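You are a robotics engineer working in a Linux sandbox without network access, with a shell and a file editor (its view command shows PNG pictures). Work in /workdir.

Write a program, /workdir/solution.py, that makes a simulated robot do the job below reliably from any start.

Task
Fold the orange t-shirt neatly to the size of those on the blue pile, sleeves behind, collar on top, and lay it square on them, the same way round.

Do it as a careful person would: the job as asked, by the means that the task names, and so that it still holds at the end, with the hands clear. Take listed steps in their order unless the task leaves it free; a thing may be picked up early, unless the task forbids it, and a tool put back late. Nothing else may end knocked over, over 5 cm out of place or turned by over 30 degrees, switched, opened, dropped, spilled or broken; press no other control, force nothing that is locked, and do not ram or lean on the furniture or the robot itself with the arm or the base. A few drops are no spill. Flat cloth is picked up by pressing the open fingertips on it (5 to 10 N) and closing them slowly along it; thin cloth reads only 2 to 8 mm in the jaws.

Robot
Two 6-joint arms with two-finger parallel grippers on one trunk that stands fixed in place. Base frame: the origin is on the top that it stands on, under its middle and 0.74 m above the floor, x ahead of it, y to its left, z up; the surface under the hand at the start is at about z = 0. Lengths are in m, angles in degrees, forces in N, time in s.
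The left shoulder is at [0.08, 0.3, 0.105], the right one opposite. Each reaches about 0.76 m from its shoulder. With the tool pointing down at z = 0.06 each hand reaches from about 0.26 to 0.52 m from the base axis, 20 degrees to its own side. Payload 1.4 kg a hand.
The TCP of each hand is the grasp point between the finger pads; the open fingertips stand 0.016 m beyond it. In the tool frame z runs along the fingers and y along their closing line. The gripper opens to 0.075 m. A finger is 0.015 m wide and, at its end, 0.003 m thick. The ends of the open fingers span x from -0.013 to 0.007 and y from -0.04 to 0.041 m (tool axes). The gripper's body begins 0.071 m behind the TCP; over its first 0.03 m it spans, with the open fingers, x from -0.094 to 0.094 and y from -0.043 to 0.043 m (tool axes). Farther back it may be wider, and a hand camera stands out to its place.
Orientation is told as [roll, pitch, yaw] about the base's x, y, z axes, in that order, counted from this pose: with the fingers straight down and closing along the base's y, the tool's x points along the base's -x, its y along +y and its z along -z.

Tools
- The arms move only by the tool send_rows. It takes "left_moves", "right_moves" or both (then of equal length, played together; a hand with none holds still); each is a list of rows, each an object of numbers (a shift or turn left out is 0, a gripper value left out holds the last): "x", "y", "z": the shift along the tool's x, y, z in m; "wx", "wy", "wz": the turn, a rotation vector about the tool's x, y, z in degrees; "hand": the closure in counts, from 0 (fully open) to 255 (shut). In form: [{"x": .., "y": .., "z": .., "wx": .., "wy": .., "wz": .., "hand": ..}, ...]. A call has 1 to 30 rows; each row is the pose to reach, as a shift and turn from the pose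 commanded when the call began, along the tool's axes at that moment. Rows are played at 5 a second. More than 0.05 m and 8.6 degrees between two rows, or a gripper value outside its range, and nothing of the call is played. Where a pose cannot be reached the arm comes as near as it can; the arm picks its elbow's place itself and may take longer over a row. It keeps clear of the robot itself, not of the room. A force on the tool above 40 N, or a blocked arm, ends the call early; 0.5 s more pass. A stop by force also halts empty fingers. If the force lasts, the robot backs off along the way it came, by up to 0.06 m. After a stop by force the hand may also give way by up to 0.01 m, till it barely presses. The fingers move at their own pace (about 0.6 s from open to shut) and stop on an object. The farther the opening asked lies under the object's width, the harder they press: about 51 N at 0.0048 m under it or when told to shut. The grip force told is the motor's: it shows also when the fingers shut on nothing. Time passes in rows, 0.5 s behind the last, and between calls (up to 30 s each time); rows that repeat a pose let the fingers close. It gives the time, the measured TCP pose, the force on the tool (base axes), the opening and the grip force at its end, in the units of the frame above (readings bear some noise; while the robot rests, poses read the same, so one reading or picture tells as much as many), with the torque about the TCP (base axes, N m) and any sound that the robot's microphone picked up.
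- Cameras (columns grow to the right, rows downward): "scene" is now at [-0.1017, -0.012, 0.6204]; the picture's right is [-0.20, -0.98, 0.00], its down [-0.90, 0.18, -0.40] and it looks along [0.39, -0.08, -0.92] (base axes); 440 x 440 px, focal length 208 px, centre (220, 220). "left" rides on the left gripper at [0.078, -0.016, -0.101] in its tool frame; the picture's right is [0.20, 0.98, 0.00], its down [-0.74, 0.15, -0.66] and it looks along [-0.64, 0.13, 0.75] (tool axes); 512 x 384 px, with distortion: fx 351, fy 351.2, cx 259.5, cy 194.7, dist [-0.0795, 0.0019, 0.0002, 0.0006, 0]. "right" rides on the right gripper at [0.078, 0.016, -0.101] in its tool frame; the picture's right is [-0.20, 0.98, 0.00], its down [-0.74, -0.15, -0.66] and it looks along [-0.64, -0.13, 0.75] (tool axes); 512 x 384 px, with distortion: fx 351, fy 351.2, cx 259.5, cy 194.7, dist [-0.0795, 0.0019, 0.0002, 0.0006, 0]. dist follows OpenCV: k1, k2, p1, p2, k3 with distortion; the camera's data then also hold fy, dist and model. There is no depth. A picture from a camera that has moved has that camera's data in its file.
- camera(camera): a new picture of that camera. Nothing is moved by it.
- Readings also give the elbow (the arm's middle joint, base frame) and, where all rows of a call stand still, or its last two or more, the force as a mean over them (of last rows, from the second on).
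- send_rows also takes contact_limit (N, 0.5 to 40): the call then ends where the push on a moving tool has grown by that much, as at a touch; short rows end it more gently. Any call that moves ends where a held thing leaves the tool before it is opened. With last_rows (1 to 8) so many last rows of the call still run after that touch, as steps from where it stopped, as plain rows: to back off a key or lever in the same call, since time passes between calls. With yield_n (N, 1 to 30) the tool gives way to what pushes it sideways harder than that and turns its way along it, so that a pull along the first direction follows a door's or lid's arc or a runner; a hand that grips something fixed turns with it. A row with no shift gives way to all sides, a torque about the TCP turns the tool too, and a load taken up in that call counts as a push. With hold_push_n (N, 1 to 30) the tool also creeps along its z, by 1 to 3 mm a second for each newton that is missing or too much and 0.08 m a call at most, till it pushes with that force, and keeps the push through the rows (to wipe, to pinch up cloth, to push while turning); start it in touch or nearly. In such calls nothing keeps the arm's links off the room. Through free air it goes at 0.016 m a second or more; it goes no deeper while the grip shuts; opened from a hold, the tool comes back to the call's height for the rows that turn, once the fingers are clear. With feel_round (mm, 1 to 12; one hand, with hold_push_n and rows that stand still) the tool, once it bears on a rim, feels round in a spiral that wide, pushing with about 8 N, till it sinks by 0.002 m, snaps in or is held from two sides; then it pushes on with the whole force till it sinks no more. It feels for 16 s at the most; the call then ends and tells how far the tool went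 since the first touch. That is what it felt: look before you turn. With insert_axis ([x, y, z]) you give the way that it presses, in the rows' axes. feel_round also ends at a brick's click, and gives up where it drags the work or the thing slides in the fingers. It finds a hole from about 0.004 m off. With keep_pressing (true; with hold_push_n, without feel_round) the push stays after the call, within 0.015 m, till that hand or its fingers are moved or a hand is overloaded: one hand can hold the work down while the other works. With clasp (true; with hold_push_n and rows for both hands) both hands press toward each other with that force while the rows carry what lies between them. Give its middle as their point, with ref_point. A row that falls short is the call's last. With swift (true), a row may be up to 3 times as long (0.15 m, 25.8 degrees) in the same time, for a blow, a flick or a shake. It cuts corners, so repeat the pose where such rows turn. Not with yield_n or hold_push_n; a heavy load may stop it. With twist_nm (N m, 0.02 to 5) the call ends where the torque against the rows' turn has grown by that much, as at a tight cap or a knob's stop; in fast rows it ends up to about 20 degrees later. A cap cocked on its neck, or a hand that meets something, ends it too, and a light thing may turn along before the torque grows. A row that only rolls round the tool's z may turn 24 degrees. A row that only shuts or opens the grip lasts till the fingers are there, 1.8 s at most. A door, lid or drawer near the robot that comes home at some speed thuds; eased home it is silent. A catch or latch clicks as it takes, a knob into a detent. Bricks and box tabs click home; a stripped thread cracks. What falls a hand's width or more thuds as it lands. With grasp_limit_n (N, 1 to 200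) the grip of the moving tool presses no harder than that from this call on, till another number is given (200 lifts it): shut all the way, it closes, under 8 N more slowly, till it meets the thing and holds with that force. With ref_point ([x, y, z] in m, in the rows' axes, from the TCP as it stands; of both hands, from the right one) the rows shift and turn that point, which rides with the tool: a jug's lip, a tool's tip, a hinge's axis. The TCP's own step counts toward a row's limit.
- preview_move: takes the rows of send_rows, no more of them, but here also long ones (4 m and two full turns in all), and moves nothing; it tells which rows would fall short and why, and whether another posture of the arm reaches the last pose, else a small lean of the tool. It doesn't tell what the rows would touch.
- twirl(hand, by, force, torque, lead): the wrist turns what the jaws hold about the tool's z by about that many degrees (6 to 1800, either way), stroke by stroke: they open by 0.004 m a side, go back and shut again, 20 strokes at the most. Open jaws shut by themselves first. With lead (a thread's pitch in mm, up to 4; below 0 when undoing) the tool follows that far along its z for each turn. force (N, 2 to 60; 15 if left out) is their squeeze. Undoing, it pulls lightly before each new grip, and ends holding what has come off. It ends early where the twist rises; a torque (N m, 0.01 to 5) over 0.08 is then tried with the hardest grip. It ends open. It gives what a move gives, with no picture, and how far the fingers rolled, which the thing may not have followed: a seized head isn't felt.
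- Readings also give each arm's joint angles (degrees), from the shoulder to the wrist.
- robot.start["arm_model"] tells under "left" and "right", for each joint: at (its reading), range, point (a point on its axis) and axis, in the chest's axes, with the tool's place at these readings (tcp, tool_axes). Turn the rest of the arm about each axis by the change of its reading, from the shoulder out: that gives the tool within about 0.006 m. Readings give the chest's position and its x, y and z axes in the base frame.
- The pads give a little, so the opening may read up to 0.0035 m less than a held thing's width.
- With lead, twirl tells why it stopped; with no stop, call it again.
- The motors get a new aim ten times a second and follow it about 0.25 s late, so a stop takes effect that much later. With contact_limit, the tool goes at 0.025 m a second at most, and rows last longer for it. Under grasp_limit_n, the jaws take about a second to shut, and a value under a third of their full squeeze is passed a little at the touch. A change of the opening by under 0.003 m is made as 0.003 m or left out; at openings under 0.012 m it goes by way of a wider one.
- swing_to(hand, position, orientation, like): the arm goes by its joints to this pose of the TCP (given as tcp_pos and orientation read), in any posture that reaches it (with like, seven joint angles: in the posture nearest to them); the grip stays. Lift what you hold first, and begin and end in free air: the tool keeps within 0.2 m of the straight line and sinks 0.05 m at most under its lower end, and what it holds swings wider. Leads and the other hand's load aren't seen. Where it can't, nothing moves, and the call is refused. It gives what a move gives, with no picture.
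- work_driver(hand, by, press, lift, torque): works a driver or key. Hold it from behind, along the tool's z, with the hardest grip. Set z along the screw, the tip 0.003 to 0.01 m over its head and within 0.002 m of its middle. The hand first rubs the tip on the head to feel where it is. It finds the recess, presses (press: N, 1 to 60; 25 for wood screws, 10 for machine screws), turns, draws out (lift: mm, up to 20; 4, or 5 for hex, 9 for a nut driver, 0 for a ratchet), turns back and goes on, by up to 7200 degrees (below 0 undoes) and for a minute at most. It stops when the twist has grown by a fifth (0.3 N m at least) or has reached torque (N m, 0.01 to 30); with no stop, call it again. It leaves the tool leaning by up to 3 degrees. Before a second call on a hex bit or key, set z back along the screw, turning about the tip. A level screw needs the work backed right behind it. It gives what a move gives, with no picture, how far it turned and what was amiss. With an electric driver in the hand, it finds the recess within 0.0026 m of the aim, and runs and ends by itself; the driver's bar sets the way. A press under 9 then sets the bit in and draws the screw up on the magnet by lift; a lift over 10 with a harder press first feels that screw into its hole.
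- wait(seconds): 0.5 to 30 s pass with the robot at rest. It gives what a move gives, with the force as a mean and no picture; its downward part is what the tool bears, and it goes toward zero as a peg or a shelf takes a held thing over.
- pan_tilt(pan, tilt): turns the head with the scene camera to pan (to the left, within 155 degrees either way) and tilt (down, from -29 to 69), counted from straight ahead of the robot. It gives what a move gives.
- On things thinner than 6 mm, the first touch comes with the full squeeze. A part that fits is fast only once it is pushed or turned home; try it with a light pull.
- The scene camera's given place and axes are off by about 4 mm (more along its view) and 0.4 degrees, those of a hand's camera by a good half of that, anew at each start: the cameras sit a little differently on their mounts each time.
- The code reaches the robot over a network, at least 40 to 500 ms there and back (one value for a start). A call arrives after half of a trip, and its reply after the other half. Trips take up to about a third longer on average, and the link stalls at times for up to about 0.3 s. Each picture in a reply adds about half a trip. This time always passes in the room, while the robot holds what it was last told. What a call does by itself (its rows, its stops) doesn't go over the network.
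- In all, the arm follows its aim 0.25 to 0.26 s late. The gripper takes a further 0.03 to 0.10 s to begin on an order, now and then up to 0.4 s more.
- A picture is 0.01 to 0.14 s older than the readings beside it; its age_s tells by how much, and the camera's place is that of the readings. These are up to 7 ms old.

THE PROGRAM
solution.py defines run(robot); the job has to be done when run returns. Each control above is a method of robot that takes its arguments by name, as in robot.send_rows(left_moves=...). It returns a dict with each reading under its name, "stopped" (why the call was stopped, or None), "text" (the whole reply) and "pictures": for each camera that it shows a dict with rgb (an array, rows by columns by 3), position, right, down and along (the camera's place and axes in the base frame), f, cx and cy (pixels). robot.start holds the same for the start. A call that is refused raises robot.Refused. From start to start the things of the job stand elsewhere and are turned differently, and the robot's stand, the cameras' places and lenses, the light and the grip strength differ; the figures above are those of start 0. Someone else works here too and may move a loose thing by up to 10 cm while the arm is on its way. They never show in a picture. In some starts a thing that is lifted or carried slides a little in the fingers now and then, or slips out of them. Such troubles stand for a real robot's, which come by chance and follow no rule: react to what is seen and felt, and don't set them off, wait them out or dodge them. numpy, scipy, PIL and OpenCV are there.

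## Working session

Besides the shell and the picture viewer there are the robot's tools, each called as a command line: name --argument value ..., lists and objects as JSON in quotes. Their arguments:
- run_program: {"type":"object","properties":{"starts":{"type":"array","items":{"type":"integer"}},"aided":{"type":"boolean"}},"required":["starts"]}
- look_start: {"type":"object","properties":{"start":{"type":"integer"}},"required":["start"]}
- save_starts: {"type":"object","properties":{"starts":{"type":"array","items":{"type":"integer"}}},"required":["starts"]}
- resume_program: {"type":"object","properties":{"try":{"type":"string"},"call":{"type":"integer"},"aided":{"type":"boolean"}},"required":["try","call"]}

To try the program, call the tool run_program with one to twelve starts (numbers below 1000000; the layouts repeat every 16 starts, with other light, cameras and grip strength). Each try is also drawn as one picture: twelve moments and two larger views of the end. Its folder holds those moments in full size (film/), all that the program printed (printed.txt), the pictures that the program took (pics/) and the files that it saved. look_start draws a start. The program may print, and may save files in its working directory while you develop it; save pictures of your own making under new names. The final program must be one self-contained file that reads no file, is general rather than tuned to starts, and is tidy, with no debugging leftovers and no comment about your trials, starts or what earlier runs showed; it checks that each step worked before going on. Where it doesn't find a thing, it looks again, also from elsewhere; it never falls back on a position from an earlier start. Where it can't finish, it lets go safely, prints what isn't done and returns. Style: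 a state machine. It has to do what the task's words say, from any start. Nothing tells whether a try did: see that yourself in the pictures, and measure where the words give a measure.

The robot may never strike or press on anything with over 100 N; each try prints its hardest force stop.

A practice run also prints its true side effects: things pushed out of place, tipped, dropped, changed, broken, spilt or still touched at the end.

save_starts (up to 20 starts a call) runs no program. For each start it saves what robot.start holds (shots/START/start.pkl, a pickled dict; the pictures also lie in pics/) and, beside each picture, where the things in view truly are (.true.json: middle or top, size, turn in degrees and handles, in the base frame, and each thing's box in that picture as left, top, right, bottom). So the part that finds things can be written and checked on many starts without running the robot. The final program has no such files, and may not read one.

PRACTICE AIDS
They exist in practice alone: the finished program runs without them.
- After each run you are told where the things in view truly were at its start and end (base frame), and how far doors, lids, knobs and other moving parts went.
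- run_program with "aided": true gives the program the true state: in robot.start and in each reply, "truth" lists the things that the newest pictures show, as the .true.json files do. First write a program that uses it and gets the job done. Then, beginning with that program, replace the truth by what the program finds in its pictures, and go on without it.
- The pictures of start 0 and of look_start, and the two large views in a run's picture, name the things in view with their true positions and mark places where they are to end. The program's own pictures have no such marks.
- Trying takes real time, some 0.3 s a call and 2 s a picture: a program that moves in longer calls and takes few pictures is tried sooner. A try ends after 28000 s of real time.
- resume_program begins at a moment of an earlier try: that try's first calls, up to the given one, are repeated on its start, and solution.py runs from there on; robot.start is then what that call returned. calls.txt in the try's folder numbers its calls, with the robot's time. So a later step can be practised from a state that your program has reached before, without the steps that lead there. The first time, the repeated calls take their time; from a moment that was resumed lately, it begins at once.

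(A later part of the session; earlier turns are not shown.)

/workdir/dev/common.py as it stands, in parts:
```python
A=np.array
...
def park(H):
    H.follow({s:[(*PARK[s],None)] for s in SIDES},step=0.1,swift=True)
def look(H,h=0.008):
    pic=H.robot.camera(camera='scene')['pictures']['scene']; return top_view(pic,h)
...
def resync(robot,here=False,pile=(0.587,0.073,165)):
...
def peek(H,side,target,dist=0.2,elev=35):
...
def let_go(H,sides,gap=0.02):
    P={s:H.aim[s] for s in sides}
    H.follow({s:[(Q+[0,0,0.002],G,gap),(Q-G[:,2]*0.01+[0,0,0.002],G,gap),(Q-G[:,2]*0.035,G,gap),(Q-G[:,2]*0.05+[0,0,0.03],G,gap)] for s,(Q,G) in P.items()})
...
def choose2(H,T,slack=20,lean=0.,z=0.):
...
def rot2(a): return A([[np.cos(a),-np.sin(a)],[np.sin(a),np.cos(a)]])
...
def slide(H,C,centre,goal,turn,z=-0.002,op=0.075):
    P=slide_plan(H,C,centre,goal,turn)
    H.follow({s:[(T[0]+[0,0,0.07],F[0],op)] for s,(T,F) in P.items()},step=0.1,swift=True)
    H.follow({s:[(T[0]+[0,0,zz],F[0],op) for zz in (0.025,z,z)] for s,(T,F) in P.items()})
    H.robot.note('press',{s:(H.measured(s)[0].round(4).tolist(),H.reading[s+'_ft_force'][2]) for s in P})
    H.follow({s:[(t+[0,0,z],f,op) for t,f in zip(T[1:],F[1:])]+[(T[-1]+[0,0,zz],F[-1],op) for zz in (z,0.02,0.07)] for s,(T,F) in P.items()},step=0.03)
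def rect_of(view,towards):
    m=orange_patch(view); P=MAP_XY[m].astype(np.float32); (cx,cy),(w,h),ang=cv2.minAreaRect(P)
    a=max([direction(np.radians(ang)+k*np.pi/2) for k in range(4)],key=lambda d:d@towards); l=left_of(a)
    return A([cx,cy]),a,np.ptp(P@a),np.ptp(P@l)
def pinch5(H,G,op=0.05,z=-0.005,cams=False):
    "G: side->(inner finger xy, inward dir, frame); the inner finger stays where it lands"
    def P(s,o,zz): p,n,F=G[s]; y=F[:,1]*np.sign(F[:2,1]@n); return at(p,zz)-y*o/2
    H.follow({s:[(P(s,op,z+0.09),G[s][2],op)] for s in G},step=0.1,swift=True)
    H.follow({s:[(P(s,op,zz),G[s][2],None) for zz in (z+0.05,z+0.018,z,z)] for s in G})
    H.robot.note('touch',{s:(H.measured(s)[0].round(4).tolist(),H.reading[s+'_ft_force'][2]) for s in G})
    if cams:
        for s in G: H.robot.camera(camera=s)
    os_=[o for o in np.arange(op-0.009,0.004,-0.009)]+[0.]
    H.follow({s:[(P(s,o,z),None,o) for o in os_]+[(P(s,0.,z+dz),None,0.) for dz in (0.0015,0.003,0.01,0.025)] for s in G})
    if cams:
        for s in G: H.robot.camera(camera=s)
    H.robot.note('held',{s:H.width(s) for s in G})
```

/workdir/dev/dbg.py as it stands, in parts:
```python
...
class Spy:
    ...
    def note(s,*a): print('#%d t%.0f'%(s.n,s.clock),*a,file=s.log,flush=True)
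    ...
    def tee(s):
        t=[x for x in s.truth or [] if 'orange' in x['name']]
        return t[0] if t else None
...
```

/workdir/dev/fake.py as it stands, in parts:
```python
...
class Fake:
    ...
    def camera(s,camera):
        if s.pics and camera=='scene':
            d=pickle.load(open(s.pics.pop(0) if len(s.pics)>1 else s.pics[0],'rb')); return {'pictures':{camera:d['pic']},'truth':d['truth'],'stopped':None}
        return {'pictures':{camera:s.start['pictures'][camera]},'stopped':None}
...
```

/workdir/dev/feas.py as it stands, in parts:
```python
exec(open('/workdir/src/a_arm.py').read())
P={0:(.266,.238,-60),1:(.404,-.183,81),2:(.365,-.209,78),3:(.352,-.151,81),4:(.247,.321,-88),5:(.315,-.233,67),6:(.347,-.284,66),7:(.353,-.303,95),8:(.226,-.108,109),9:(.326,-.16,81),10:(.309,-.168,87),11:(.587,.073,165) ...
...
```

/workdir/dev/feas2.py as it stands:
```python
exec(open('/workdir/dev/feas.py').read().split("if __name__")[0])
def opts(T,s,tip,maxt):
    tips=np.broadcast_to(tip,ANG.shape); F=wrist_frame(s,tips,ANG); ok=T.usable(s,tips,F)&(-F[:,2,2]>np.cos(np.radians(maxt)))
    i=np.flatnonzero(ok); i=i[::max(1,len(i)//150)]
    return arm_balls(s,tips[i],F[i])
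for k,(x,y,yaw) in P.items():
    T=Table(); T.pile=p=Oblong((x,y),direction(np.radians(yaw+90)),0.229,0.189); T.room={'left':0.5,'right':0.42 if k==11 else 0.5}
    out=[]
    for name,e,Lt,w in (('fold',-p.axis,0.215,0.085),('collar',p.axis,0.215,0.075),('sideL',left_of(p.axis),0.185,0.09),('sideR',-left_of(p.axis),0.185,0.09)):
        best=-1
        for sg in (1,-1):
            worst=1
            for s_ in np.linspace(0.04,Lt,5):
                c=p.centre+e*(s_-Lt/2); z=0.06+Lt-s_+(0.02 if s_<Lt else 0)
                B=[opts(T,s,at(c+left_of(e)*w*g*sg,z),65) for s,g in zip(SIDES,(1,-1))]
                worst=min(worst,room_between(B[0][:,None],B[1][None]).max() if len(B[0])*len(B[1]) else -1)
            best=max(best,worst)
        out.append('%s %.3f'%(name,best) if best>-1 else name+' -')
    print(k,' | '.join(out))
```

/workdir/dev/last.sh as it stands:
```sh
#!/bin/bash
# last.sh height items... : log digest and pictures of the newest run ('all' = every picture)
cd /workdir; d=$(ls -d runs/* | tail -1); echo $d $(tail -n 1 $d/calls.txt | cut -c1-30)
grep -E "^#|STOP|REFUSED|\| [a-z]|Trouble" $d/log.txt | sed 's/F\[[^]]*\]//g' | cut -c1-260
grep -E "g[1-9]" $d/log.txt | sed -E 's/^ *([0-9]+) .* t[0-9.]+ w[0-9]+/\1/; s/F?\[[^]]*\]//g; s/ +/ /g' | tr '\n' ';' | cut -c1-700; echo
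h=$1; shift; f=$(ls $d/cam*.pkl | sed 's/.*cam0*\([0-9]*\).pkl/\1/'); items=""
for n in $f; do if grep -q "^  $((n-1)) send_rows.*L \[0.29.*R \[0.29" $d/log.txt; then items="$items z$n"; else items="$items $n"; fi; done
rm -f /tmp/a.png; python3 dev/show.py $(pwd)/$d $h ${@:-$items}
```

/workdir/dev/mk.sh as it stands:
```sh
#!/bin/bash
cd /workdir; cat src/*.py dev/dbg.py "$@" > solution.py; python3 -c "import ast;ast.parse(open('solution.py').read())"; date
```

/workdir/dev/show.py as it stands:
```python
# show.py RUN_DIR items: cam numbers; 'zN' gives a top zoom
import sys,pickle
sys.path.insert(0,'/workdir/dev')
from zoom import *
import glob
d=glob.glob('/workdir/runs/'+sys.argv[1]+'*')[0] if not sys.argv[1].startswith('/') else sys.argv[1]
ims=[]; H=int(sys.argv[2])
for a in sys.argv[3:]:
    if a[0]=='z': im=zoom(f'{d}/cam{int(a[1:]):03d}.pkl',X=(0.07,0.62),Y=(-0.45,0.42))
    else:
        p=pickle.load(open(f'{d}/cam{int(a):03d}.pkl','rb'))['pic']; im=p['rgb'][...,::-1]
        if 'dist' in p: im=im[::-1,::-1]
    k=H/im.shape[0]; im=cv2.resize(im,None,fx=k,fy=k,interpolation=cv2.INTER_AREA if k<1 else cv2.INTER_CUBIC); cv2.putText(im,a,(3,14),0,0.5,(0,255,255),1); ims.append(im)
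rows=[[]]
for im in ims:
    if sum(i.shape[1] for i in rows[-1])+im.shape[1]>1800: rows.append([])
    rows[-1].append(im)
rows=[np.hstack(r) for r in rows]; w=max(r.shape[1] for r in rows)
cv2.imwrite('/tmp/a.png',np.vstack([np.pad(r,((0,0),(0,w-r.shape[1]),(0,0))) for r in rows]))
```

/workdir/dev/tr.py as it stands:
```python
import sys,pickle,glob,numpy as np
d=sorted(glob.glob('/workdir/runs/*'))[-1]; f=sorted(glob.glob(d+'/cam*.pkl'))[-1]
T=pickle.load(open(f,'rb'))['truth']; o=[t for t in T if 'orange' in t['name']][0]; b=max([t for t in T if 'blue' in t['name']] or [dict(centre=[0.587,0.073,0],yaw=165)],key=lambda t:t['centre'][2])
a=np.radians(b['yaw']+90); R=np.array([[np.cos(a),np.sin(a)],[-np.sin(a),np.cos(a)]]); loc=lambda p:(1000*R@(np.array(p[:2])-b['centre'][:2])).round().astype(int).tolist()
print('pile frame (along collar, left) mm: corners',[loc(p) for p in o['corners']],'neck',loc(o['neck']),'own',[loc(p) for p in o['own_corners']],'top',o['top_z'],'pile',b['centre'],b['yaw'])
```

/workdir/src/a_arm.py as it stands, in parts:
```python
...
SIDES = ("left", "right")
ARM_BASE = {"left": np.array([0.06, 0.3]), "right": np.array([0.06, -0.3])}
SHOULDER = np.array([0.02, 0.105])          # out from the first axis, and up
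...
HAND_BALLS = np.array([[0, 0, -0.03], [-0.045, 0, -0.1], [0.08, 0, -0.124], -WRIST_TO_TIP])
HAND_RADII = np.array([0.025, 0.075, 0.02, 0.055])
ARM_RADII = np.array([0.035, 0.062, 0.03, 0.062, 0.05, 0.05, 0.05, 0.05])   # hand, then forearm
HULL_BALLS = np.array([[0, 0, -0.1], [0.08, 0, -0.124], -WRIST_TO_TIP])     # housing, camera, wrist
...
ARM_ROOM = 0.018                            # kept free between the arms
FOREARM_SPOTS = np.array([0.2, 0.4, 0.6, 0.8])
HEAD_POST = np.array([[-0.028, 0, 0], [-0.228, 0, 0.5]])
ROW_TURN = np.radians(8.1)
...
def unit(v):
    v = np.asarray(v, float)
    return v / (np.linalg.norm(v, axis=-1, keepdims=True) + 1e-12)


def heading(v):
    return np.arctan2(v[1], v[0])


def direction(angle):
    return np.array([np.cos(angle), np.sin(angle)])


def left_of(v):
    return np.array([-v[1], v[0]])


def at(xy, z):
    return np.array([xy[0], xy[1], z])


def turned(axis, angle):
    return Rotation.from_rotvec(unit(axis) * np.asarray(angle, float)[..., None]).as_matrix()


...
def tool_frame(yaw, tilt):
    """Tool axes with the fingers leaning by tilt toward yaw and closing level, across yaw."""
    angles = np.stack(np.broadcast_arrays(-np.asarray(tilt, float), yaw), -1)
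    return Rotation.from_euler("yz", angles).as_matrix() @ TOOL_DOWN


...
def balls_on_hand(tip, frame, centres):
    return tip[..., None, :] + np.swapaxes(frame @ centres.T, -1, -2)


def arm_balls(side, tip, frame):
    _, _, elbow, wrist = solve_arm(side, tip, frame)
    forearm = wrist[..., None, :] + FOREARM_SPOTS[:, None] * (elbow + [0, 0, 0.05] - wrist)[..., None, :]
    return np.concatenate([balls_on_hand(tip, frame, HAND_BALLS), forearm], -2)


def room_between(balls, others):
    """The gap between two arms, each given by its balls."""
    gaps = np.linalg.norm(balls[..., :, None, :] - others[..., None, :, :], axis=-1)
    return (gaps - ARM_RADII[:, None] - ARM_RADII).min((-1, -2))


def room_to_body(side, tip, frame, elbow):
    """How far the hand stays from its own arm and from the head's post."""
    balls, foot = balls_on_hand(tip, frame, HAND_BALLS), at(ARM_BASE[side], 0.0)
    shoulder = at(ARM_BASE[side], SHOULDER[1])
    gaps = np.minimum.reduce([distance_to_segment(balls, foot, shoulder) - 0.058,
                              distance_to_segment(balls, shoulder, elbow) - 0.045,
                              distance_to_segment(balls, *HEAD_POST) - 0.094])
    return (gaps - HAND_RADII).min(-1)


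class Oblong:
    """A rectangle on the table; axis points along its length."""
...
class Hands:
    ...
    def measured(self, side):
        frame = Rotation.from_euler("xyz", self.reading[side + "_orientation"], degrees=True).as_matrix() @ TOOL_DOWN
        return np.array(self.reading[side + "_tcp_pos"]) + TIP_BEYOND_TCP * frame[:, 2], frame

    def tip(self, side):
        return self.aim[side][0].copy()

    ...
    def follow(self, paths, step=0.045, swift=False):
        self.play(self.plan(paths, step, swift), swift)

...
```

```bash
cd /workdir; python3 - <<'E'
s=open('src/a_arm.py').read()
s=s.replace("ARM_RADII = np.array([0.035, 0.062, 0.03, 0.062, 0.05, 0.05, 0.05, 0.05])   # hand, then forearm",
"ARM_RADII = np.r_[0.035, 0.062, 0.03, 0.062, np.full(4, 0.05), np.full(5, 0.06)]   # hand, forearm, upper arm")
s=s.replace("FOREARM_SPOTS = np.array([0.2, 0.4, 0.6, 0.8])","FOREARM_SPOTS = np.array([0.2, 0.4, 0.6, 0.8])\nUPPER_ARM_SPOTS = np.array([-0.15, 0.1, 0.4, 0.7, 1.0])")
s=s.replace("""    return np.concatenate([balls_on_hand(tip, frame, HAND_BALLS), forearm], -2)""","""    shoulder = at(ARM_BASE[side], SHOULDER[1])
    upper_arm = shoulder + UPPER_ARM_SPOTS[:, None] * (elbow - shoulder)[..., None, :]
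    return np.concatenate([balls_on_hand(tip, frame, HAND_BALLS), forearm, upper_arm], -2)""")
open('src/a_arm.py','w').write(s)
E
python3 - <<'E'
exec(open('/workdir/src/a_arm.py').read())
r=np.radians
# the pose of run 035, rows 8-10
a=np.array([0.322,0.947]); l=left_of(a)
FL=turned(-at(left_of(-a),0),r(5))@tool_frame(heading(-a)-np.pi/2+r(20),r(-40)); FR=tool_frame(r(1),r(13))
for tl,tr in (([0.2206,-0.1613,0.06],[0.3624,-0.2222,0.045]),([0.213,-0.175,0.04],[0.355,-0.23,0.04]),([0.235,-0.12,0.11],[0.38,-0.18,0.11])):
    print(room_between(arm_balls('left',np.array(tl),FL),arm_balls('right',np.array(tr),FR)))
E
python3 dev/feas2.py
cat > dev/exp15.py <<'E'
EDGE=(0,1)
def run(robot):
    robot,H=resync(robot)
    try:
        pile=H.table.pile; v=look(H,0.015)
        c,a,L,W=rect_of(v,pile.axis) if 'fk' not in os.getcwd() else (A([0.32,-0.13]),direction(4.4),0.21,0.195)
        robot.note(c,np.degrees(heading(a)),L,W)
        P=Oblong(c,a,L,W); d=a*EDGE[0]+left_of(a)*EDGE[1]; e=pile.axis*EDGE[0]+left_of(pile.axis)*EDGE[1]
        depth,span=(L,W) if EDGE[0] else (W,L); pd=pile.length if EDGE[0] else pile.width
        sg={'left':np.sign(left_of(d)[1]),'right':-np.sign(left_of(d)[1])}
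        off={'left':span/2-0.025,'right':span/2-0.045}
        held={s:c+d*(depth/2-0.04)+left_of(d)*sg[s]*off[s] for s in SIDES}
        F=choose2(H,{s:(held[s]+d*0.02,-d) for s in SIDES},slack=20,lean=np.radians(10))
        pinch5(H,{s:(held[s],-d,F[s]) for s in SIDES},op=0.055,z=-0.004,cams=True)
        T=pile.centre-e*pd/2; D=pd-0.025; R=turned([0,0,1],heading(e)-heading(d))
        def go(pts): H.follow({s:[(at(T+e*q+left_of(e)*sg[s]*(off[s]+0.004),z),R@F[s],None) for q,z in pts] for s in SIDES},step=0.03)
        H.follow({s:[(at(held[s]+d*0.01,0.12),None,None),(at(held[s]+d*0.02,D+0.03),None,None)] for s in SIDES},step=0.03)
        robot.camera(camera="scene")
        go([(-0.01,D+0.04),(0.045,D+0.045)])
        robot.camera(camera="scene")
        go([(0.5*D+0.03,0.5*D+0.075),(D-0.01,0.09),(D,0.06)])
        robot.camera(camera='left');robot.camera(camera='right')
        let_go(H,SIDES,0.025)
        park(H); look(H); peek(H,'right',A([0.58,0.07,0.05]),dist=0.33,elev=40); park(H); peek(H,'left',A([0.58,0.07,0.05]),dist=0.33,elev=50)
    except Exception as e:
        robot.note('EXC',traceback.format_exc()); print('EXC',e)
E
dev/mk.sh dev/common.py dev/exp15.py; python3 dev/fake.py 11; cat /tmp/fk_start11/log.txt | grep -E "^#|Trouble" | cut -c1-200
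```

```text
0.021950624624222786
0.010276855768059562
0.040844252816611415
0 fold -0.009 | collar 0.124 | sideL 0.025 | sideR 0.079
1 fold 0.152 | collar 0.132 | sideL 0.114 | sideR 0.116
2 fold 0.150 | collar 0.131 | sideL 0.095 | sideR 0.105
3 fold 0.152 | collar 0.133 | sideL 0.126 | sideR 0.125
4 fold 0.046 | collar 0.092 | sideL -0.022 | sideR 0.014
5 fold 0.147 | collar 0.130 | sideL 0.070 | sideR 0.097
6 fold 0.139 | collar 0.122 | sideL 0.077 | sideR 0.084
7 fold 0.135 | collar 0.115 | sideL 0.054 | sideR 0.039
8 fold 0.139 | collar 0.129 | sideL 0.142 | sideR 0.131
9 fold 0.151 | collar 0.133 | sideL 0.133 | sideR 0.128
10 fold 0.147 | collar 0.131 | sideL 0.133 | sideR 0.138
11 fold 0.040 | collar 0.025 | sideL 0.156 | sideR 0.155
12 fold 0.047 | collar 0.097 | sideL 0.083 | sideR 0.018
13 fold 0.107 | collar 0.042 | sideL 0.137 | sideR 0.117
14 fold 0.115 | collar 0.108 | sideL 0.081 | sideR 0.081
15 fold 0.140 | collar 0.131 | sideL 0.122 | sideR 0.139
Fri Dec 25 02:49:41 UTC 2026
11 clock 23
#4 t0 [ 0.32 -0.13] -107.89857014243778 0.21 0.195
#4 t0 choose {'left': 'yaw-88 tilt26 lean-9', 'right': 'yaw72 tilt29 lean10'} room 0.037
#6 t4 touch {'left': ([0.4264, -0.0704, -0.0085], -0.3), 'right': ([0.382, -0.2131, -0.0088], -0.7)}
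#11 t7 held {'left': 0.003, 'right': 0.003}
```

resume_program --try "039_start11" --call 147 --aided true

```text
start 11: the program ran to its end; ended at 237 s after 26 calls; force stops 0; side effects: none; picture: runs/046_start11/film.png
truly, at the start (base frame, m): orange t-shirt middle [0.16, 0.06, 0.028], its own corners (two of the hem, then the upper outer ends) [[0.184, 0.121, 0.002], [0.094, 0.101, 0.002], [0.064, 0.074, 0.001], [0.246, 0.096, 0.001]], the middle of its top edge [0.13, -0.037, 0.002], 21% lying open; folded blue t-shirt middle [0.587, 0.073, 0.031], turned 165.0 degrees; folded blue t-shirt middle [0.587, 0.064, 0.01], turned 162.0 degrees
truly, at the end (base frame, m): orange t-shirt middle [0.482, -0.015, 0.03], its own corners (two of the hem, then the upper outer ends) [[0.412, -0.146, 0.011], [0.338, -0.081, 0.007], [0.474, -0.082, 0.01], [0.532, -0.014, 0.063]], the middle of its top edge [0.573, -0.046, 0.041], 36% lying open; folded blue t-shirt middle [0.589, 0.073, 0.031], turned 167.0 degrees; folded blue t-shirt middle [0.588, 0.063, 0.01], turned 165.0 degrees
```

```bash
cd /workdir; sed -i 's/np.full(5, 0.06)/np.full(5, 0.07)/' src/a_arm.py; dev/last.sh 300 $(ls $(ls -d runs/* | tail -1)/cam*.pkl | sed 's/.*cam0*\([0-9]*\).pkl/\1/' | tail -n +2); python3 dev/tr.py
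```

```text
runs/046_start11 173 236.9 s camera
#4 t213 [ 0.31406569 -0.13590701] -103.44861602783206 0.21561651238612495 0.21371364367236612
#4 t213 choose {'left': 'yaw77 tilt-25 lean10', 'right': 'yaw77 tilt25 lean10'} room 0.040
#6 t218 touch {'left': ([0.4303, -0.0882, 0.0192], 6.0), 'right': ([0.3911, -0.2188, 0.0092], 11.2)}
#11 t220 held {'left': 0.0, 'right': 0.004}
9 L w0.0000 g0 R w0.0040 g55 n=10;12 L w0.0000 g0 R w0.0038 g55 n=7;14 L w0.0000 g0 R w0.0038 g55 n=13;16 L w0.0000 g0 R w0.0038 g55 n=8;

pile frame (along collar, left) mm: corners [[28, -179], [194, -259], [268, -83], [63, 73]] neck [120, 11] own [[253, -123], [207, -210], [177, -77], [98, -36]] top 0.077 pile [0.589, 0.073, 0.031] 167.0
```

View /tmp/a.png

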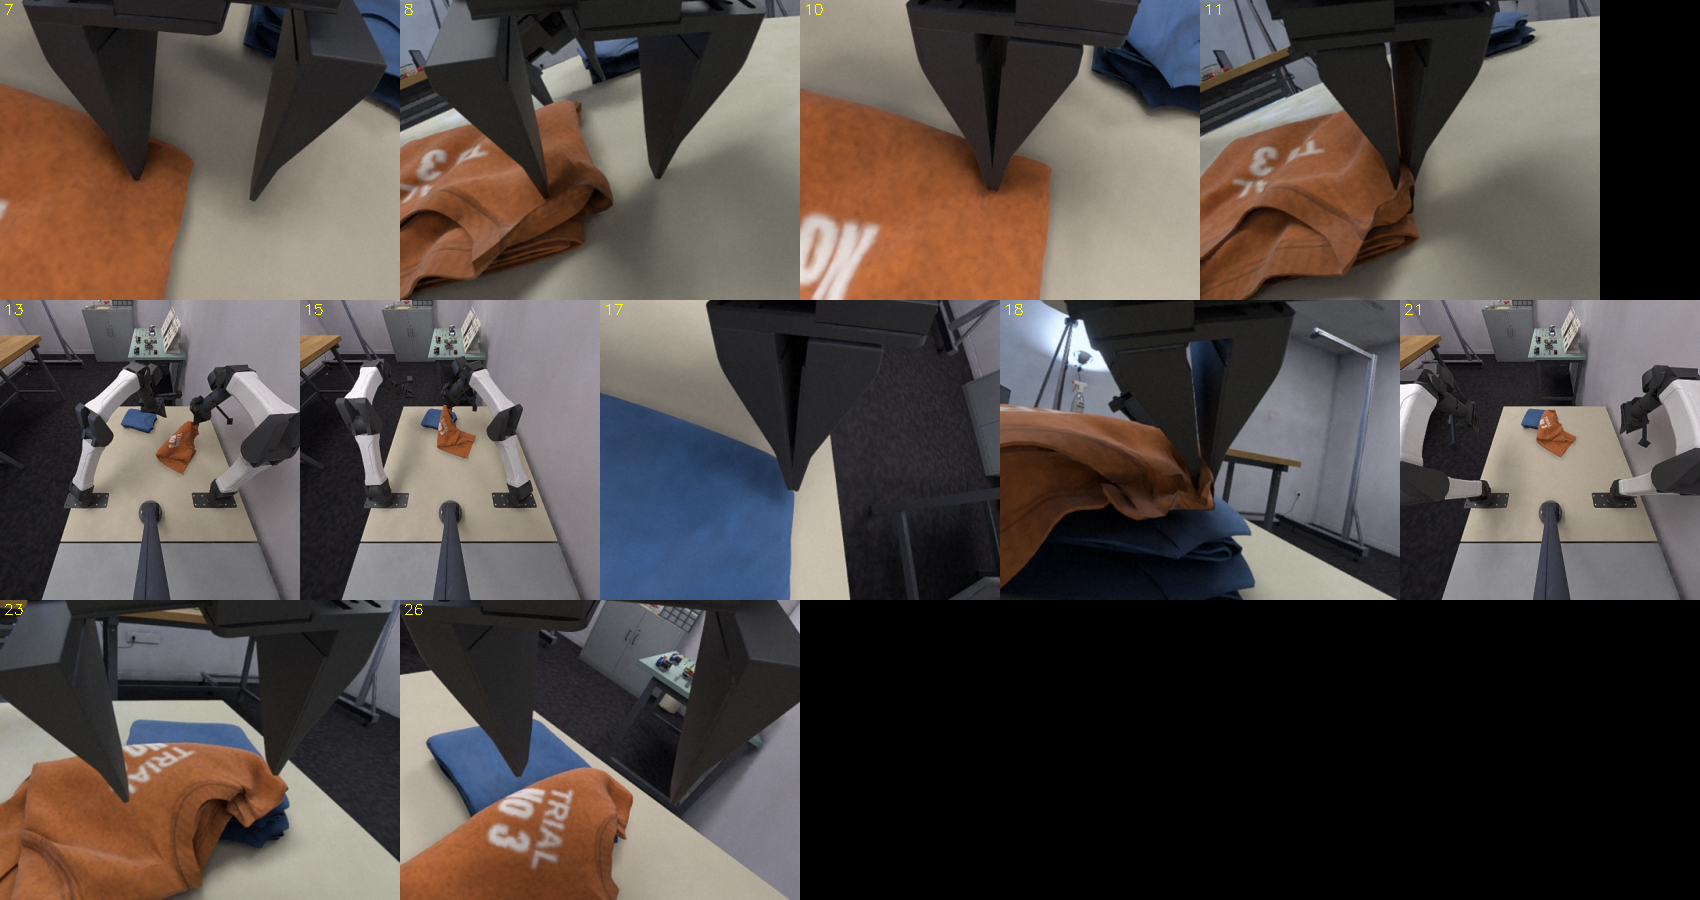

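```bash
cd /workdir; grep -E "^  (5|6|9) " runs/046_start11/log.txt | cut -c1-220; cat > dev/exp16.py <<'E'
LEAN=55
def run(robot):
    robot,H=resync(robot)
    try:
        c=A([0.222,-0.11])
        slide(H,{'right':c},c,A([0.325,-0.005]),np.radians(10),z=0.002)
        park(H); v=look(H,0.012)
        c,a,L,W=rect_of(v,A([-1,0.])) if 'fk' not in os.getcwd() else (A([0.32,0.]),direction(3.14),0.21,0.195)
        robot.note(c,np.degrees(heading(a)),L,W)
        out={'left':-left_of(a),'right':left_of(a)}; lam=np.radians(LEAN); op=0.05
        F={s:turned(at(left_of(out[s]),0),lam)@tool_frame(heading(-a),0.) for s in SIDES}
        def P(s,inside,z,o):
            y=F[s][:,1]*np.sign(F[s][2,1]); return at(c+a*(L/2-0.05)+out[s]*(W/2-inside),z)+y*o/2
        H.follow({s:[(P(s,-0.02,0.07,op),F[s],op)] for s in SIDES},step=0.1,swift=True)
        H.follow({s:[(P(s,-0.02,z,op),F[s],op) for z in (0.02,-0.006,-0.006)] for s in SIDES})
        robot.note('touch',{s:((H.measured(s)[0]-H.tip(s)).round(4).tolist(),H.reading[s+'_ft_force'][2]) for s in SIDES})
        for s in SIDES: robot.camera(camera=s)
        H.follow({s:[(P(s,i,-0.006,op),F[s],op) for i in (0.04,0.04)] for s in SIDES},step=0.015)
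        for s in SIDES: robot.camera(camera=s)
        H.follow({s:[(P(s,0.04,-0.004,o),F[s],o) for o in (0.04,0.03,0.02,0.01,0.)]+[(P(s,i,z,0),F[s],0.) for i,z in ((0.04,0.),(0.038,0.004),(0.03,0.012),(0.02,0.03))] for s in SIDES})
        for s in SIDES: robot.camera(camera=s)
        H.follow({s:[(P(s,0.02,0.12,0),F[s],0.)] for s in SIDES},step=0.03)
        for s in SIDES: robot.camera(camera=s)
    except Exception as e:
        robot.note('EXC',traceback.format_exc()); print('EXC',e)
E
dev/mk.sh dev/common.py dev/exp16.py; python3 dev/fake.py 11; cat /tmp/fk_start11/log.txt | grep -E "^#|Trouble" | cut -c1-200
```

```text
  5 send_rows t215.2 w3 L [0.4246, -0.068, 0.0922] F[1.6, -0.9, 0.4] w0.0550 g0 R [0.3935, -0.2251, 0.0954] F[-9.2, -0.8, -3.8] w0.0548 g0 n=5
  6 send_rows t217.5 w12 L [0.4279, -0.0813, 0.0334] F[0.9, -0.7, 6.0] w0.0548 g0 R [0.3919, -0.226, 0.0235] F[4.7, 0.0, 11.2] w0.0546 g0 n=8
  9 send_rows t220.3 w29 L [0.396, -0.0653, 0.0332] F[5.3, -3.7, -2.9] w0.0000 g0 R [0.3659, -0.2175, 0.0328] F[-0.2, 0.4, -4.2] w0.0040 g55 n=10
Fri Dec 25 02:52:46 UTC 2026
11 clock 16
#5 t3 press {'right': ([0.222, -0.11, 0.002], -0.7)}
#8 t7 [0.32 0.  ] 179.9087476710785 0.21 0.195
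#10 t10 touch {'left': ([0.0, -0.0, 0.0], -0.3), 'right': ([0.0, -0.0, 0.0], -0.7)}
```

resume_program --try "038_start11" --call 139 --aided true

```text
start 11: the program ran to its end; ended at 213 s after 10 calls; force stops 1, the hardest at 40 N; side effects: none; picture: runs/047_start11/film.png
truly, at the start (base frame, m): orange t-shirt middle [0.16, 0.06, 0.028], its own corners (two of the hem, then the upper outer ends) [[0.184, 0.121, 0.002], [0.094, 0.101, 0.002], [0.064, 0.074, 0.001], [0.246, 0.096, 0.001]], the middle of its top edge [0.13, -0.037, 0.002], 21% lying open; folded blue t-shirt middle [0.587, 0.073, 0.031], turned 165.0 degrees; folded blue t-shirt middle [0.587, 0.064, 0.01], turned 162.0 degrees
truly, at the end (base frame, m): orange t-shirt middle [0.319, -0.015, 0.013], its own corners (two of the hem, then the upper outer ends) [[0.222, -0.054, 0.011], [0.234, 0.038, 0.006], [0.311, -0.072, 0.014], [0.28, -0.025, 0.004]], the middle of its top edge [0.217, -0.018, 0.008], 27% lying open; folded blue t-shirt middle [0.587, 0.073, 0.031], turned 165.0 degrees; folded blue t-shirt middle [0.587, 0.064, 0.01], turned 162.0 degrees
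EXC a move ended early: stopped in row 4 (right hand): the force on the tool passed its limit at 40 N (the readings are from after the stop); the commanded pose is now the measured one
```

```bash
cd /workdir; dev/last.sh 300
```

```text
runs/047_start11 149 212.6 s send_rows
#5 t206 press {'right': ([0.2189, -0.1059, 0.0118], 7.5)}
#8 t210 [ 0.3207857  -0.01528481] -179.26547753810885 0.2167001475058445 0.2037012118901439
  10 send_rows t212.6 w22 L [0.2603, 0.1054, 0.0361]  w0.0504 g0 R [0.2668, -0.1364, 0.0333]  w0.0498 g0 n=4 STOP stopped in row 4 (right hand): the force on the tool passed its limit at 40 N (the readings are from after the stop); the commanded pose is now th
#10 t213 EXC Traceback (most recent call last):
    raise Trouble(f"a move ended early: {self.reading['stopped'] or 'out of reach'}")
<run_path>.Trouble: a move ended early: stopped in row 4 (right hand): the force on the tool passed its limit at 40 N (the readings are from after the stop); the commanded pose is now the measured one
```

View /tmp/a.png

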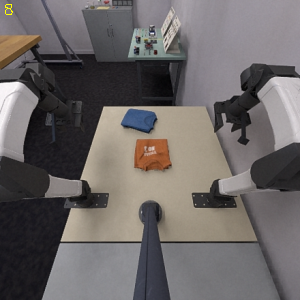

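```bash
cd /workdir; python3 - <<'E'
s=open('dev/exp16.py').read()
i=s.index("        c=A([0.222"); j=s.index("v=look(H,0.012)")
s=s[:i]+"        "+s[j:]
s=s.replace("for z in (0.02,-0.006,-0.006)","for z in (0.025,0.012,0.005,0.,-0.004,-0.004)").replace("P(s,i,-0.006,op)","P(s,i,-0.004,op)")
open('dev/exp16.py','w').write(s)
E
dev/mk.sh dev/common.py dev/exp16.py; python3 dev/fake.py 11; cat /tmp/fk_start11/log.txt | grep -E "^#|Trouble" | cut -c1-200
```

```text
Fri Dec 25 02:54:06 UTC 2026
11 clock 9
#4 t0 [0.32 0.  ] 179.9087476710785 0.21 0.195
#6 t3 touch {'left': ([0.0, -0.0, 0.0], -0.3), 'right': ([-0.0, -0.0, 0.0], -0.7)}
```

resume_program --try "047_start11" --call 147 --aided true

```text
start 11: the program ran to its end; ended at 217 s after 9 calls; force stops 1, the hardest at 40 N; side effects: none; picture: runs/048_start11/film.png
truly, at the start (base frame, m): orange t-shirt middle [0.16, 0.06, 0.028], its own corners (two of the hem, then the upper outer ends) [[0.184, 0.121, 0.002], [0.094, 0.101, 0.002], [0.064, 0.074, 0.001], [0.246, 0.096, 0.001]], the middle of its top edge [0.13, -0.037, 0.002], 21% lying open; folded blue t-shirt middle [0.587, 0.073, 0.031], turned 165.0 degrees; folded blue t-shirt middle [0.587, 0.064, 0.01], turned 162.0 degrees
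truly, at the end (base frame, m): orange t-shirt middle [0.319, -0.015, 0.013], its own corners (two of the hem, then the upper outer ends) [[0.222, -0.054, 0.011], [0.234, 0.038, 0.006], [0.311, -0.072, 0.014], [0.28, -0.025, 0.004]], the middle of its top edge [0.217, -0.018, 0.008], 27% lying open; folded blue t-shirt middle [0.587, 0.073, 0.031], turned 165.0 degrees; folded blue t-shirt middle [0.587, 0.064, 0.01], turned 162.0 degrees
EXC a move ended early: stopped in row 3 (left hand): the force on the tool passed its limit at 40 N (the readings are from after the stop); the commanded pose is now the measured one
```

```bash
cd /workdir; dev/last.sh 300 7 10 13 16 8 11 14 17
```

```text
runs/048_start11 156 217.1 s send_rows
#4 t212 [ 0.32205489 -0.01309726] -177.13758921623233 0.21672926422080557 0.20294647622214385
#6 t216 touch {'left': ([0.0002, 0.0007, 0.0075], 5.8), 'right': ([0.0012, -0.0003, 0.0063], 4.6)}
  9 send_rows t217.1 w6 L [0.2599, 0.0993, 0.0334]  w0.0504 g0 R [0.2743, -0.127, 0.0342]  w0.0500 g0 n=5 STOP stopped in row 3 (left hand): the force on the tool passed its limit at 40 N (the readings are from after the stop); the commanded pose is now the me
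#9 t217 EXC Traceback (most recent call last):
    raise Trouble(f"a move ended early: {self.reading['stopped'] or 'out of reach'}")
<run_path>.Trouble: a move ended early: stopped in row 3 (left hand): the force on the tool passed its limit at 40 N (the readings are from after the stop); the commanded pose is now the measured one
Traceback (most recent call last):
  File "/workdir/dev/show.py", line 11, in <module>
    p=pickle.load(open(f'{d}/cam{int(a):03d}.pkl','rb'))['pic']; im=p['rgb'][...,::-1]
                  ~~~~^^^^^^^^^^^^^^^^^^^^^^^^^^^^^^^^^
FileNotFoundError: [Errno 2] No such file or directory: '/workdir/runs/048_start11/cam010.pkl'
```

View /tmp/a.png

```text
The path /tmp/a.png does not exist. Please provide a valid path.
```

```bash
cd /workdir; sed -i 's/for zz in (z+0.05,z+0.018,z,z)/for zz in (z+0.05,z+0.022,z+0.01,z,z)/' dev/common.py; cat > dev/exp17.py <<'E'
def run(robot):
    robot,H=resync(robot)
    try:
        v=look(H,0.015)
        c,a,L,W=rect_of(v,A([-1,0.])) if 'fk' not in os.getcwd() else (A([0.32,0.]),direction(3.14),0.21,0.195)
        robot.note(c,np.degrees(heading(a)),L,W)
        d=-a; sg={'left':1,'right':-1}; off=W/2-0.03
        held={s:c+d*(L/2-0.04)+left_of(d)*sg[s]*off for s in SIDES}
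        inw={s:-rot2(np.radians(15)*sg[s])@d for s in SIDES}
        F=choose2(H,{s:(held[s]-inw[s]*0.025,inw[s]) for s in SIDES},slack=10,lean=np.radians(8))
        pinch5(H,{s:(held[s],inw[s],F[s]) for s in SIDES},op=0.055,z=-0.004,cams=True)
        T=A([0.2,0.]); e=A([1.,0]); D=0.195
        def go(pts): H.follow({s:[(at(T+e*q+left_of(e)*sg[s]*(off+0.006),z-0.042),F[s],None) for q,z in pts] for s in SIDES},step=0.03)
        H.follow({s:[(at(held[s],0.1),None,None),(at(held[s]-d*0.02,D+0.05),None,None)] for s in SIDES},step=0.03)
        robot.camera(camera="scene")
        go([(-0.02,D+0.085),(-0.02,D+0.085)]); robot.camera(camera="scene"); robot.camera(camera='left')
        go([(0.0,D+0.06),(0.05,D+0.035),(0.5*D+0.03,0.5*D+0.07),(D-0.01,0.085),(D,0.06)])
        let_go(H,SIDES,0.025)
        park(H); look(H); peek(H,'right',A([0.3,0.0,0.02]),dist=0.3,elev=40)
    except Exception as e:
        robot.note('EXC',traceback.format_exc()); print('EXC',e)
E
dev/mk.sh dev/common.py dev/exp17.py; python3 dev/fake.py 11; cat /tmp/fk_start11/log.txt | grep -E "^#|Trouble" | cut -c1-200
```

```text
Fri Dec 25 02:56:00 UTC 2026
11 clock 18
#4 t0 [0.32 0.  ] 179.9087476710785 0.21 0.195
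#4 t0 choose {'left': 'yaw-75 tilt25 lean-8', 'right': 'yaw75 tilt25 lean8'} room 0.035
#6 t3 touch {'left': ([0.4114, 0.0744, -0.0078], -0.3), 'right': ([0.4112, -0.0747, -0.0078], -0.7)}
#11 t6 held {'left': 0.003, 'right': 0.003}
```

resume_program --try "047_start11" --call 147 --aided true

```text
start 11: the program ran to its end; ended at 231 s after 22 calls; force stops 0; side effects: none; picture: runs/049_start11/film.png
truly, at the start (base frame, m): orange t-shirt middle [0.16, 0.06, 0.028], its own corners (two of the hem, then the upper outer ends) [[0.184, 0.121, 0.002], [0.094, 0.101, 0.002], [0.064, 0.074, 0.001], [0.246, 0.096, 0.001]], the middle of its top edge [0.13, -0.037, 0.002], 21% lying open; folded blue t-shirt middle [0.587, 0.073, 0.031], turned 165.0 degrees; folded blue t-shirt middle [0.587, 0.064, 0.01], turned 162.0 degrees
truly, at the end (base frame, m): orange t-shirt middle [0.317, 0.003, 0.013], its own corners (two of the hem, then the upper outer ends) [[0.225, -0.108, 0.007], [0.243, 0.077, 0.004], [0.277, -0.009, 0.005], [0.249, -0.075, 0.007]], the middle of its top edge [0.206, 0.02, 0.002], 32% lying open; folded blue t-shirt middle [0.587, 0.073, 0.031], turned 165.0 degrees; folded blue t-shirt middle [0.587, 0.064, 0.01], turned 162.0 degrees
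```

```bash
cd /workdir; dev/last.sh 300 7 10 11 13 15 16 20 22;  python3 dev/tr.py
```

```text
runs/049_start11 169 231.3 s camera
#4 t212 [ 0.31799999 -0.015     ] 180.0 0.2160000056028366 0.2019999995827675
#4 t212 choose {'left': 'yaw-75 tilt25 lean-8', 'right': 'yaw75 tilt20 lean8'} room 0.032
#6 t216 touch {'left': ([0.4123, 0.0641, 0.0066], 6.2), 'right': ([0.4144, -0.0923, 0.0101], 9.8)}
#11 t219 held {'left': 0.0046, 'right': 0.0019}
9 L w0.0046 g38 R w0.0019 g26 n=11;12 L w0.0044 g38 R w0.0019 g27 n=8;14 L w0.0044 g39 R w0.0019 g27 n=8;17 L w0.0044 g39 R w0.0019 g26 n=13;

pile frame (along collar, left) mm: corners [[26, -177], [43, -352], [289, -277], [203, -137]] neck [150, -354] own [[269, -303], [85, -333], [159, -278], [230, -288]] top 0.04 pile [0.587, 0.073, 0.031] 165.0
```

View /tmp/a.png

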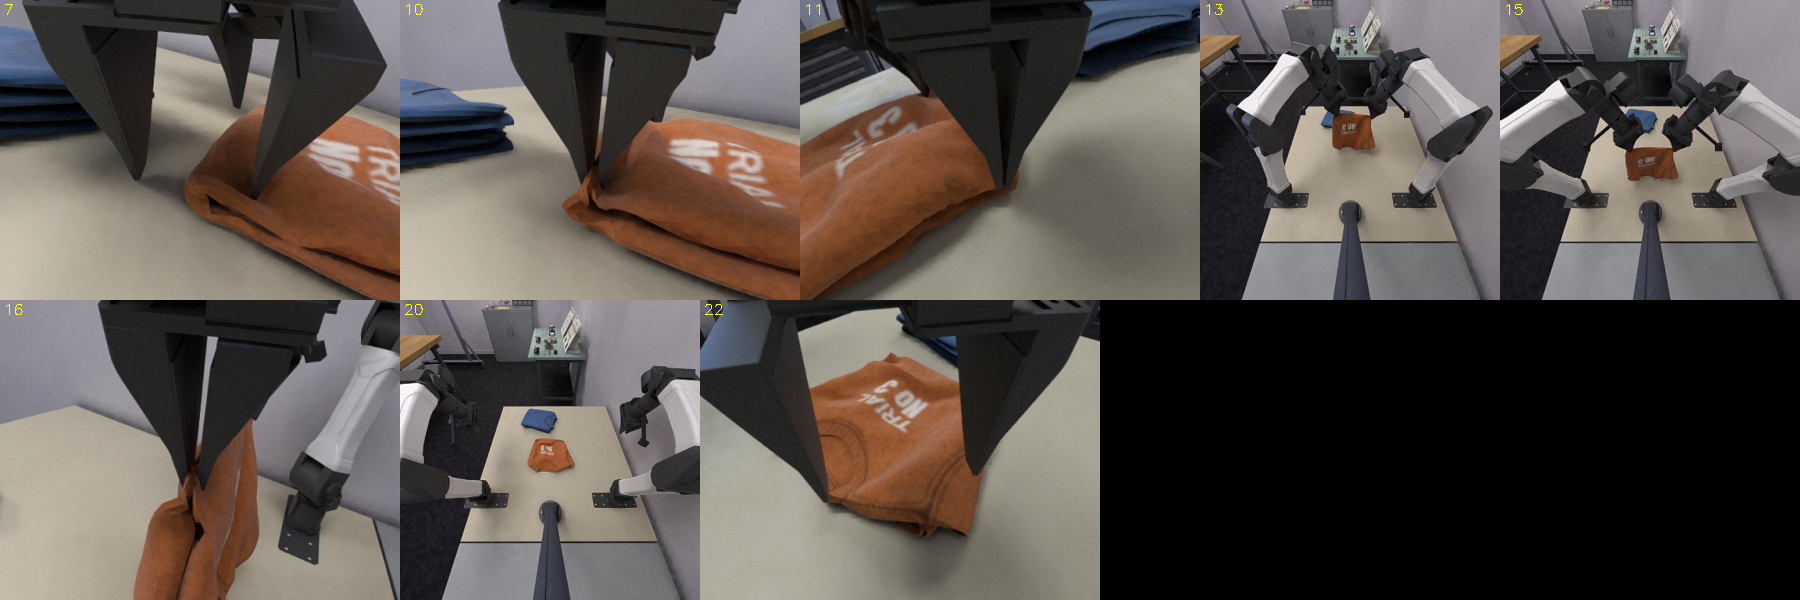

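```bash
cd /workdir; cat > dev/exp18.py <<'E'
def run(robot):
    robot,H=resync(robot)
    try:
        v=look(H,0.006)
        c,a,L,W=rect_of(v,A([0,1.])) if 'fk' not in os.getcwd() else (A([0.267,0.005]),direction(1.57),0.422,0.19)
        robot.note(c,np.degrees(heading(a)),L,W)
        l=left_of(a); sg={'left':1,'right':-1}
        corner={s:c-a*L/2+l*sg[s]*W/2 for s in SIDES}
        F=choose2(H,{s:(corner[s]+(a-l*sg[s])*0.01,unit(a-l*sg[s])) for s in SIDES},slack=40,lean=np.radians(5))
        inw={s:unit(F[s][:2,1])*np.sign(F[s][:2,1]@(a-l*sg[s])) for s in SIDES}
        held={s:corner[s]+(a-l*sg[s])*0.012+inw[s]*0.016 for s in SIDES}
        pinch5(H,{s:(held[s],inw[s],F[s]) for s in SIDES},op=0.042,z=-0.005,cams=True)
        travel=L-0.036-0.04; r=travel/2
        th=np.radians([25,50,75,100,125,150,168,180])
        H.follow({s:[(at(held[s]+a*r*(1-np.cos(t))+l*sg[s]*0.004,0.025+0.72*r*np.sin(t)),None,None) for t in th] for s in SIDES},step=0.035)
        for s in SIDES: robot.camera(camera=s)
        let_go(H,SIDES,0.025)
        park(H); look(H); peek(H,'right',A([0.27,0.1,0.02]),dist=0.3,elev=40)
    except Exception as e:
        robot.note('EXC',traceback.format_exc()); print('EXC',e)
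E
dev/mk.sh dev/common.py dev/exp18.py; python3 dev/fake.py 11; cat /tmp/fk_start11/log.txt | grep -E "^#|Trouble" | cut -c1-200
```

```text
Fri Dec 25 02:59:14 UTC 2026
11 clock 17
#4 t0 [0.267 0.005] 89.95437383553924 0.422 0.19
#4 t0 choose {'left': 'yaw-75 tilt42 lean4', 'right': 'yaw45 tilt10 lean5'} room 0.033
#6 t4 touch {'left': ([0.1791, -0.1952, -0.0066], -0.3), 'right': ([0.3533, -0.1975, -0.0068], -0.7)}
#11 t7 held {'left': 0.003, 'right': 0.003}
```

resume_program --try "026_start11" --call 102 --aided true

```text
start 11: the program ran to its end; ended at 170 s after 19 calls; force stops 0; side effects: none; picture: runs/050_start11/film.png
truly, at the start (base frame, m): orange t-shirt middle [0.16, 0.06, 0.028], its own corners (two of the hem, then the upper outer ends) [[0.184, 0.121, 0.002], [0.094, 0.101, 0.002], [0.064, 0.074, 0.001], [0.246, 0.096, 0.001]], the middle of its top edge [0.13, -0.037, 0.002], 21% lying open; folded blue t-shirt middle [0.587, 0.073, 0.031], turned 165.0 degrees; folded blue t-shirt middle [0.587, 0.064, 0.01], turned 162.0 degrees
truly, at the end (base frame, m): orange t-shirt middle [0.261, 0.106, 0.014], its own corners (two of the hem, then the upper outer ends) [[0.318, 0.194, 0.042], [0.224, 0.156, 0.038], [0.319, 0.135, 0.006], [0.259, 0.103, 0.031]], the middle of its top edge [0.245, 0.209, 0.002], 26% lying open; folded blue t-shirt middle [0.587, 0.073, 0.031], turned 165.0 degrees; folded blue t-shirt middle [0.587, 0.064, 0.01], turned 162.0 degrees
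```

```bash
cd /workdir; dev/last.sh 300 7 8 10 11 13 14 z17 19
```

```text
runs/050_start11 121 169.7 s camera
#4 t151 [0.26847127 0.00462411] 91.71835720539093 0.4304263492096534 0.1907341813339972
#4 t151 choose {'left': 'yaw-83 tilt42 lean4', 'right': 'yaw47 tilt10 lean5'} room 0.036
#6 t155 touch {'left': ([0.1882, -0.2103, 0.0115], 2.8), 'right': ([0.362, -0.1992, 0.0049], 9.4)}
#11 t158 held {'left': 0.0044, 'right': 0.0021}
9 L w0.0044 g12 R w0.0021 g55 n=9;12 L w0.0044 g12 R w0.0021 g55 n=26;
```

View /tmp/a.png

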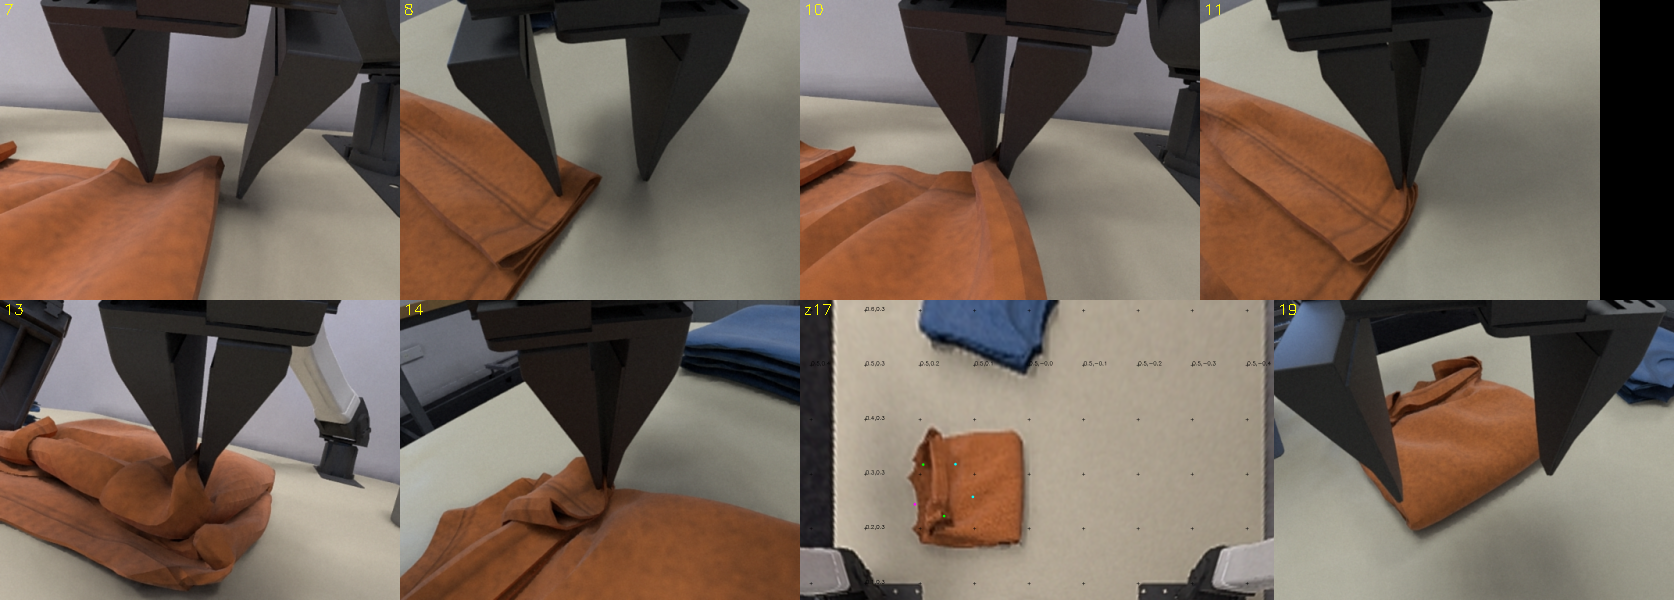

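```bash
cd /workdir; cat > dev/exp19.py <<'E'
def run(robot):
    robot,H=resync(robot)
    try:
        slide(H,{'left':A([0.22,-0.11]),'right':A([0.42,-0.14])},A([0.32,-0.124]),A([0.375,-0.128]),np.radians(-4),z=0.)
        park(H); v=look(H,0.006)
        c,a,L,W=rect_of(v,A([1,0.])) if 'fk' not in os.getcwd() else (A([0.367,-0.128]),direction(-0.2),0.422,0.19)
        robot.note(c,np.degrees(heading(a)),L,W)
        l=left_of(a); sg={'left':1,'right':-1}
        held={s:c-a*(L/2-0.026)+l*sg[s]*(W/2-0.02) for s in SIDES}
        F=choose2(H,{s:(held[s]-a*0.02,a) for s in SIDES},slack=20,lean=np.radians(5))
        pinch5(H,{s:(held[s],a,F[s]) for s in SIDES},op=0.045,z=-0.005,cams=True)
        def go(pts,**k): H.follow({s:[(at(held[s]+a*d+l*sg[s]*0.003,z),None,None) for d,z in pts] for s in SIDES},**k)
        go([(0.0,0.06),(0.0,0.16),(0.03,0.17)],step=0.035)
        robot.camera(camera='scene')
        neck=A(robot.tee()['neck'])[:2] if 'fk' not in os.getcwd() else c+a*0.14
        d=(neck-held['left'])@a+0.012-0.035-0.012; robot.note('d',d)
        go([(d-0.14,0.16),(d-0.04,0.08),(d,0.03)],step=0.035)
        for s in SIDES: robot.camera(camera=s)
        let_go(H,SIDES,0.025)
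        park(H); look(H); peek(H,'right',A([0.4,-0.13,0.02]),dist=0.3,elev=40)
    except Exception as e:
        robot.note('EXC',traceback.format_exc()); print('EXC',e)
E
dev/mk.sh dev/common.py dev/exp19.py; python3 dev/fake.py 11; cat /tmp/fk_start11/log.txt | grep -E "^#|Trouble" | cut -c1-200
```

```text
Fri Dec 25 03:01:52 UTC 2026
11 clock 25
#3 t0 slide room 0.03807496600063945 ['yaw-165 tilt-0 lean0', 'yaw-169 tilt-0 lean0'] ['yaw-75 tilt-0 lean0', 'yaw-79 tilt-0 lean0']
#5 t4 press {'left': ([0.22, -0.11, 0.0], -0.3), 'right': ([0.42, -0.14, 0.0], -0.7)}
#8 t9 [ 0.367 -0.128] -11.459155902616466 0.422 0.19
#8 t9 choose {'left': 'yaw58 tilt-33 lean-5', 'right': 'yaw-261 tilt3 lean-5'} room 0.038
#10 t12 touch {'left': ([0.1815, -0.006, -0.0068], -0.3), 'right': ([0.1486, -0.1681, -0.0068], -0.7)}
#15 t15 held {'left': 0.003, 'right': 0.003}
#17 t17 d 0.29000000000000004
```

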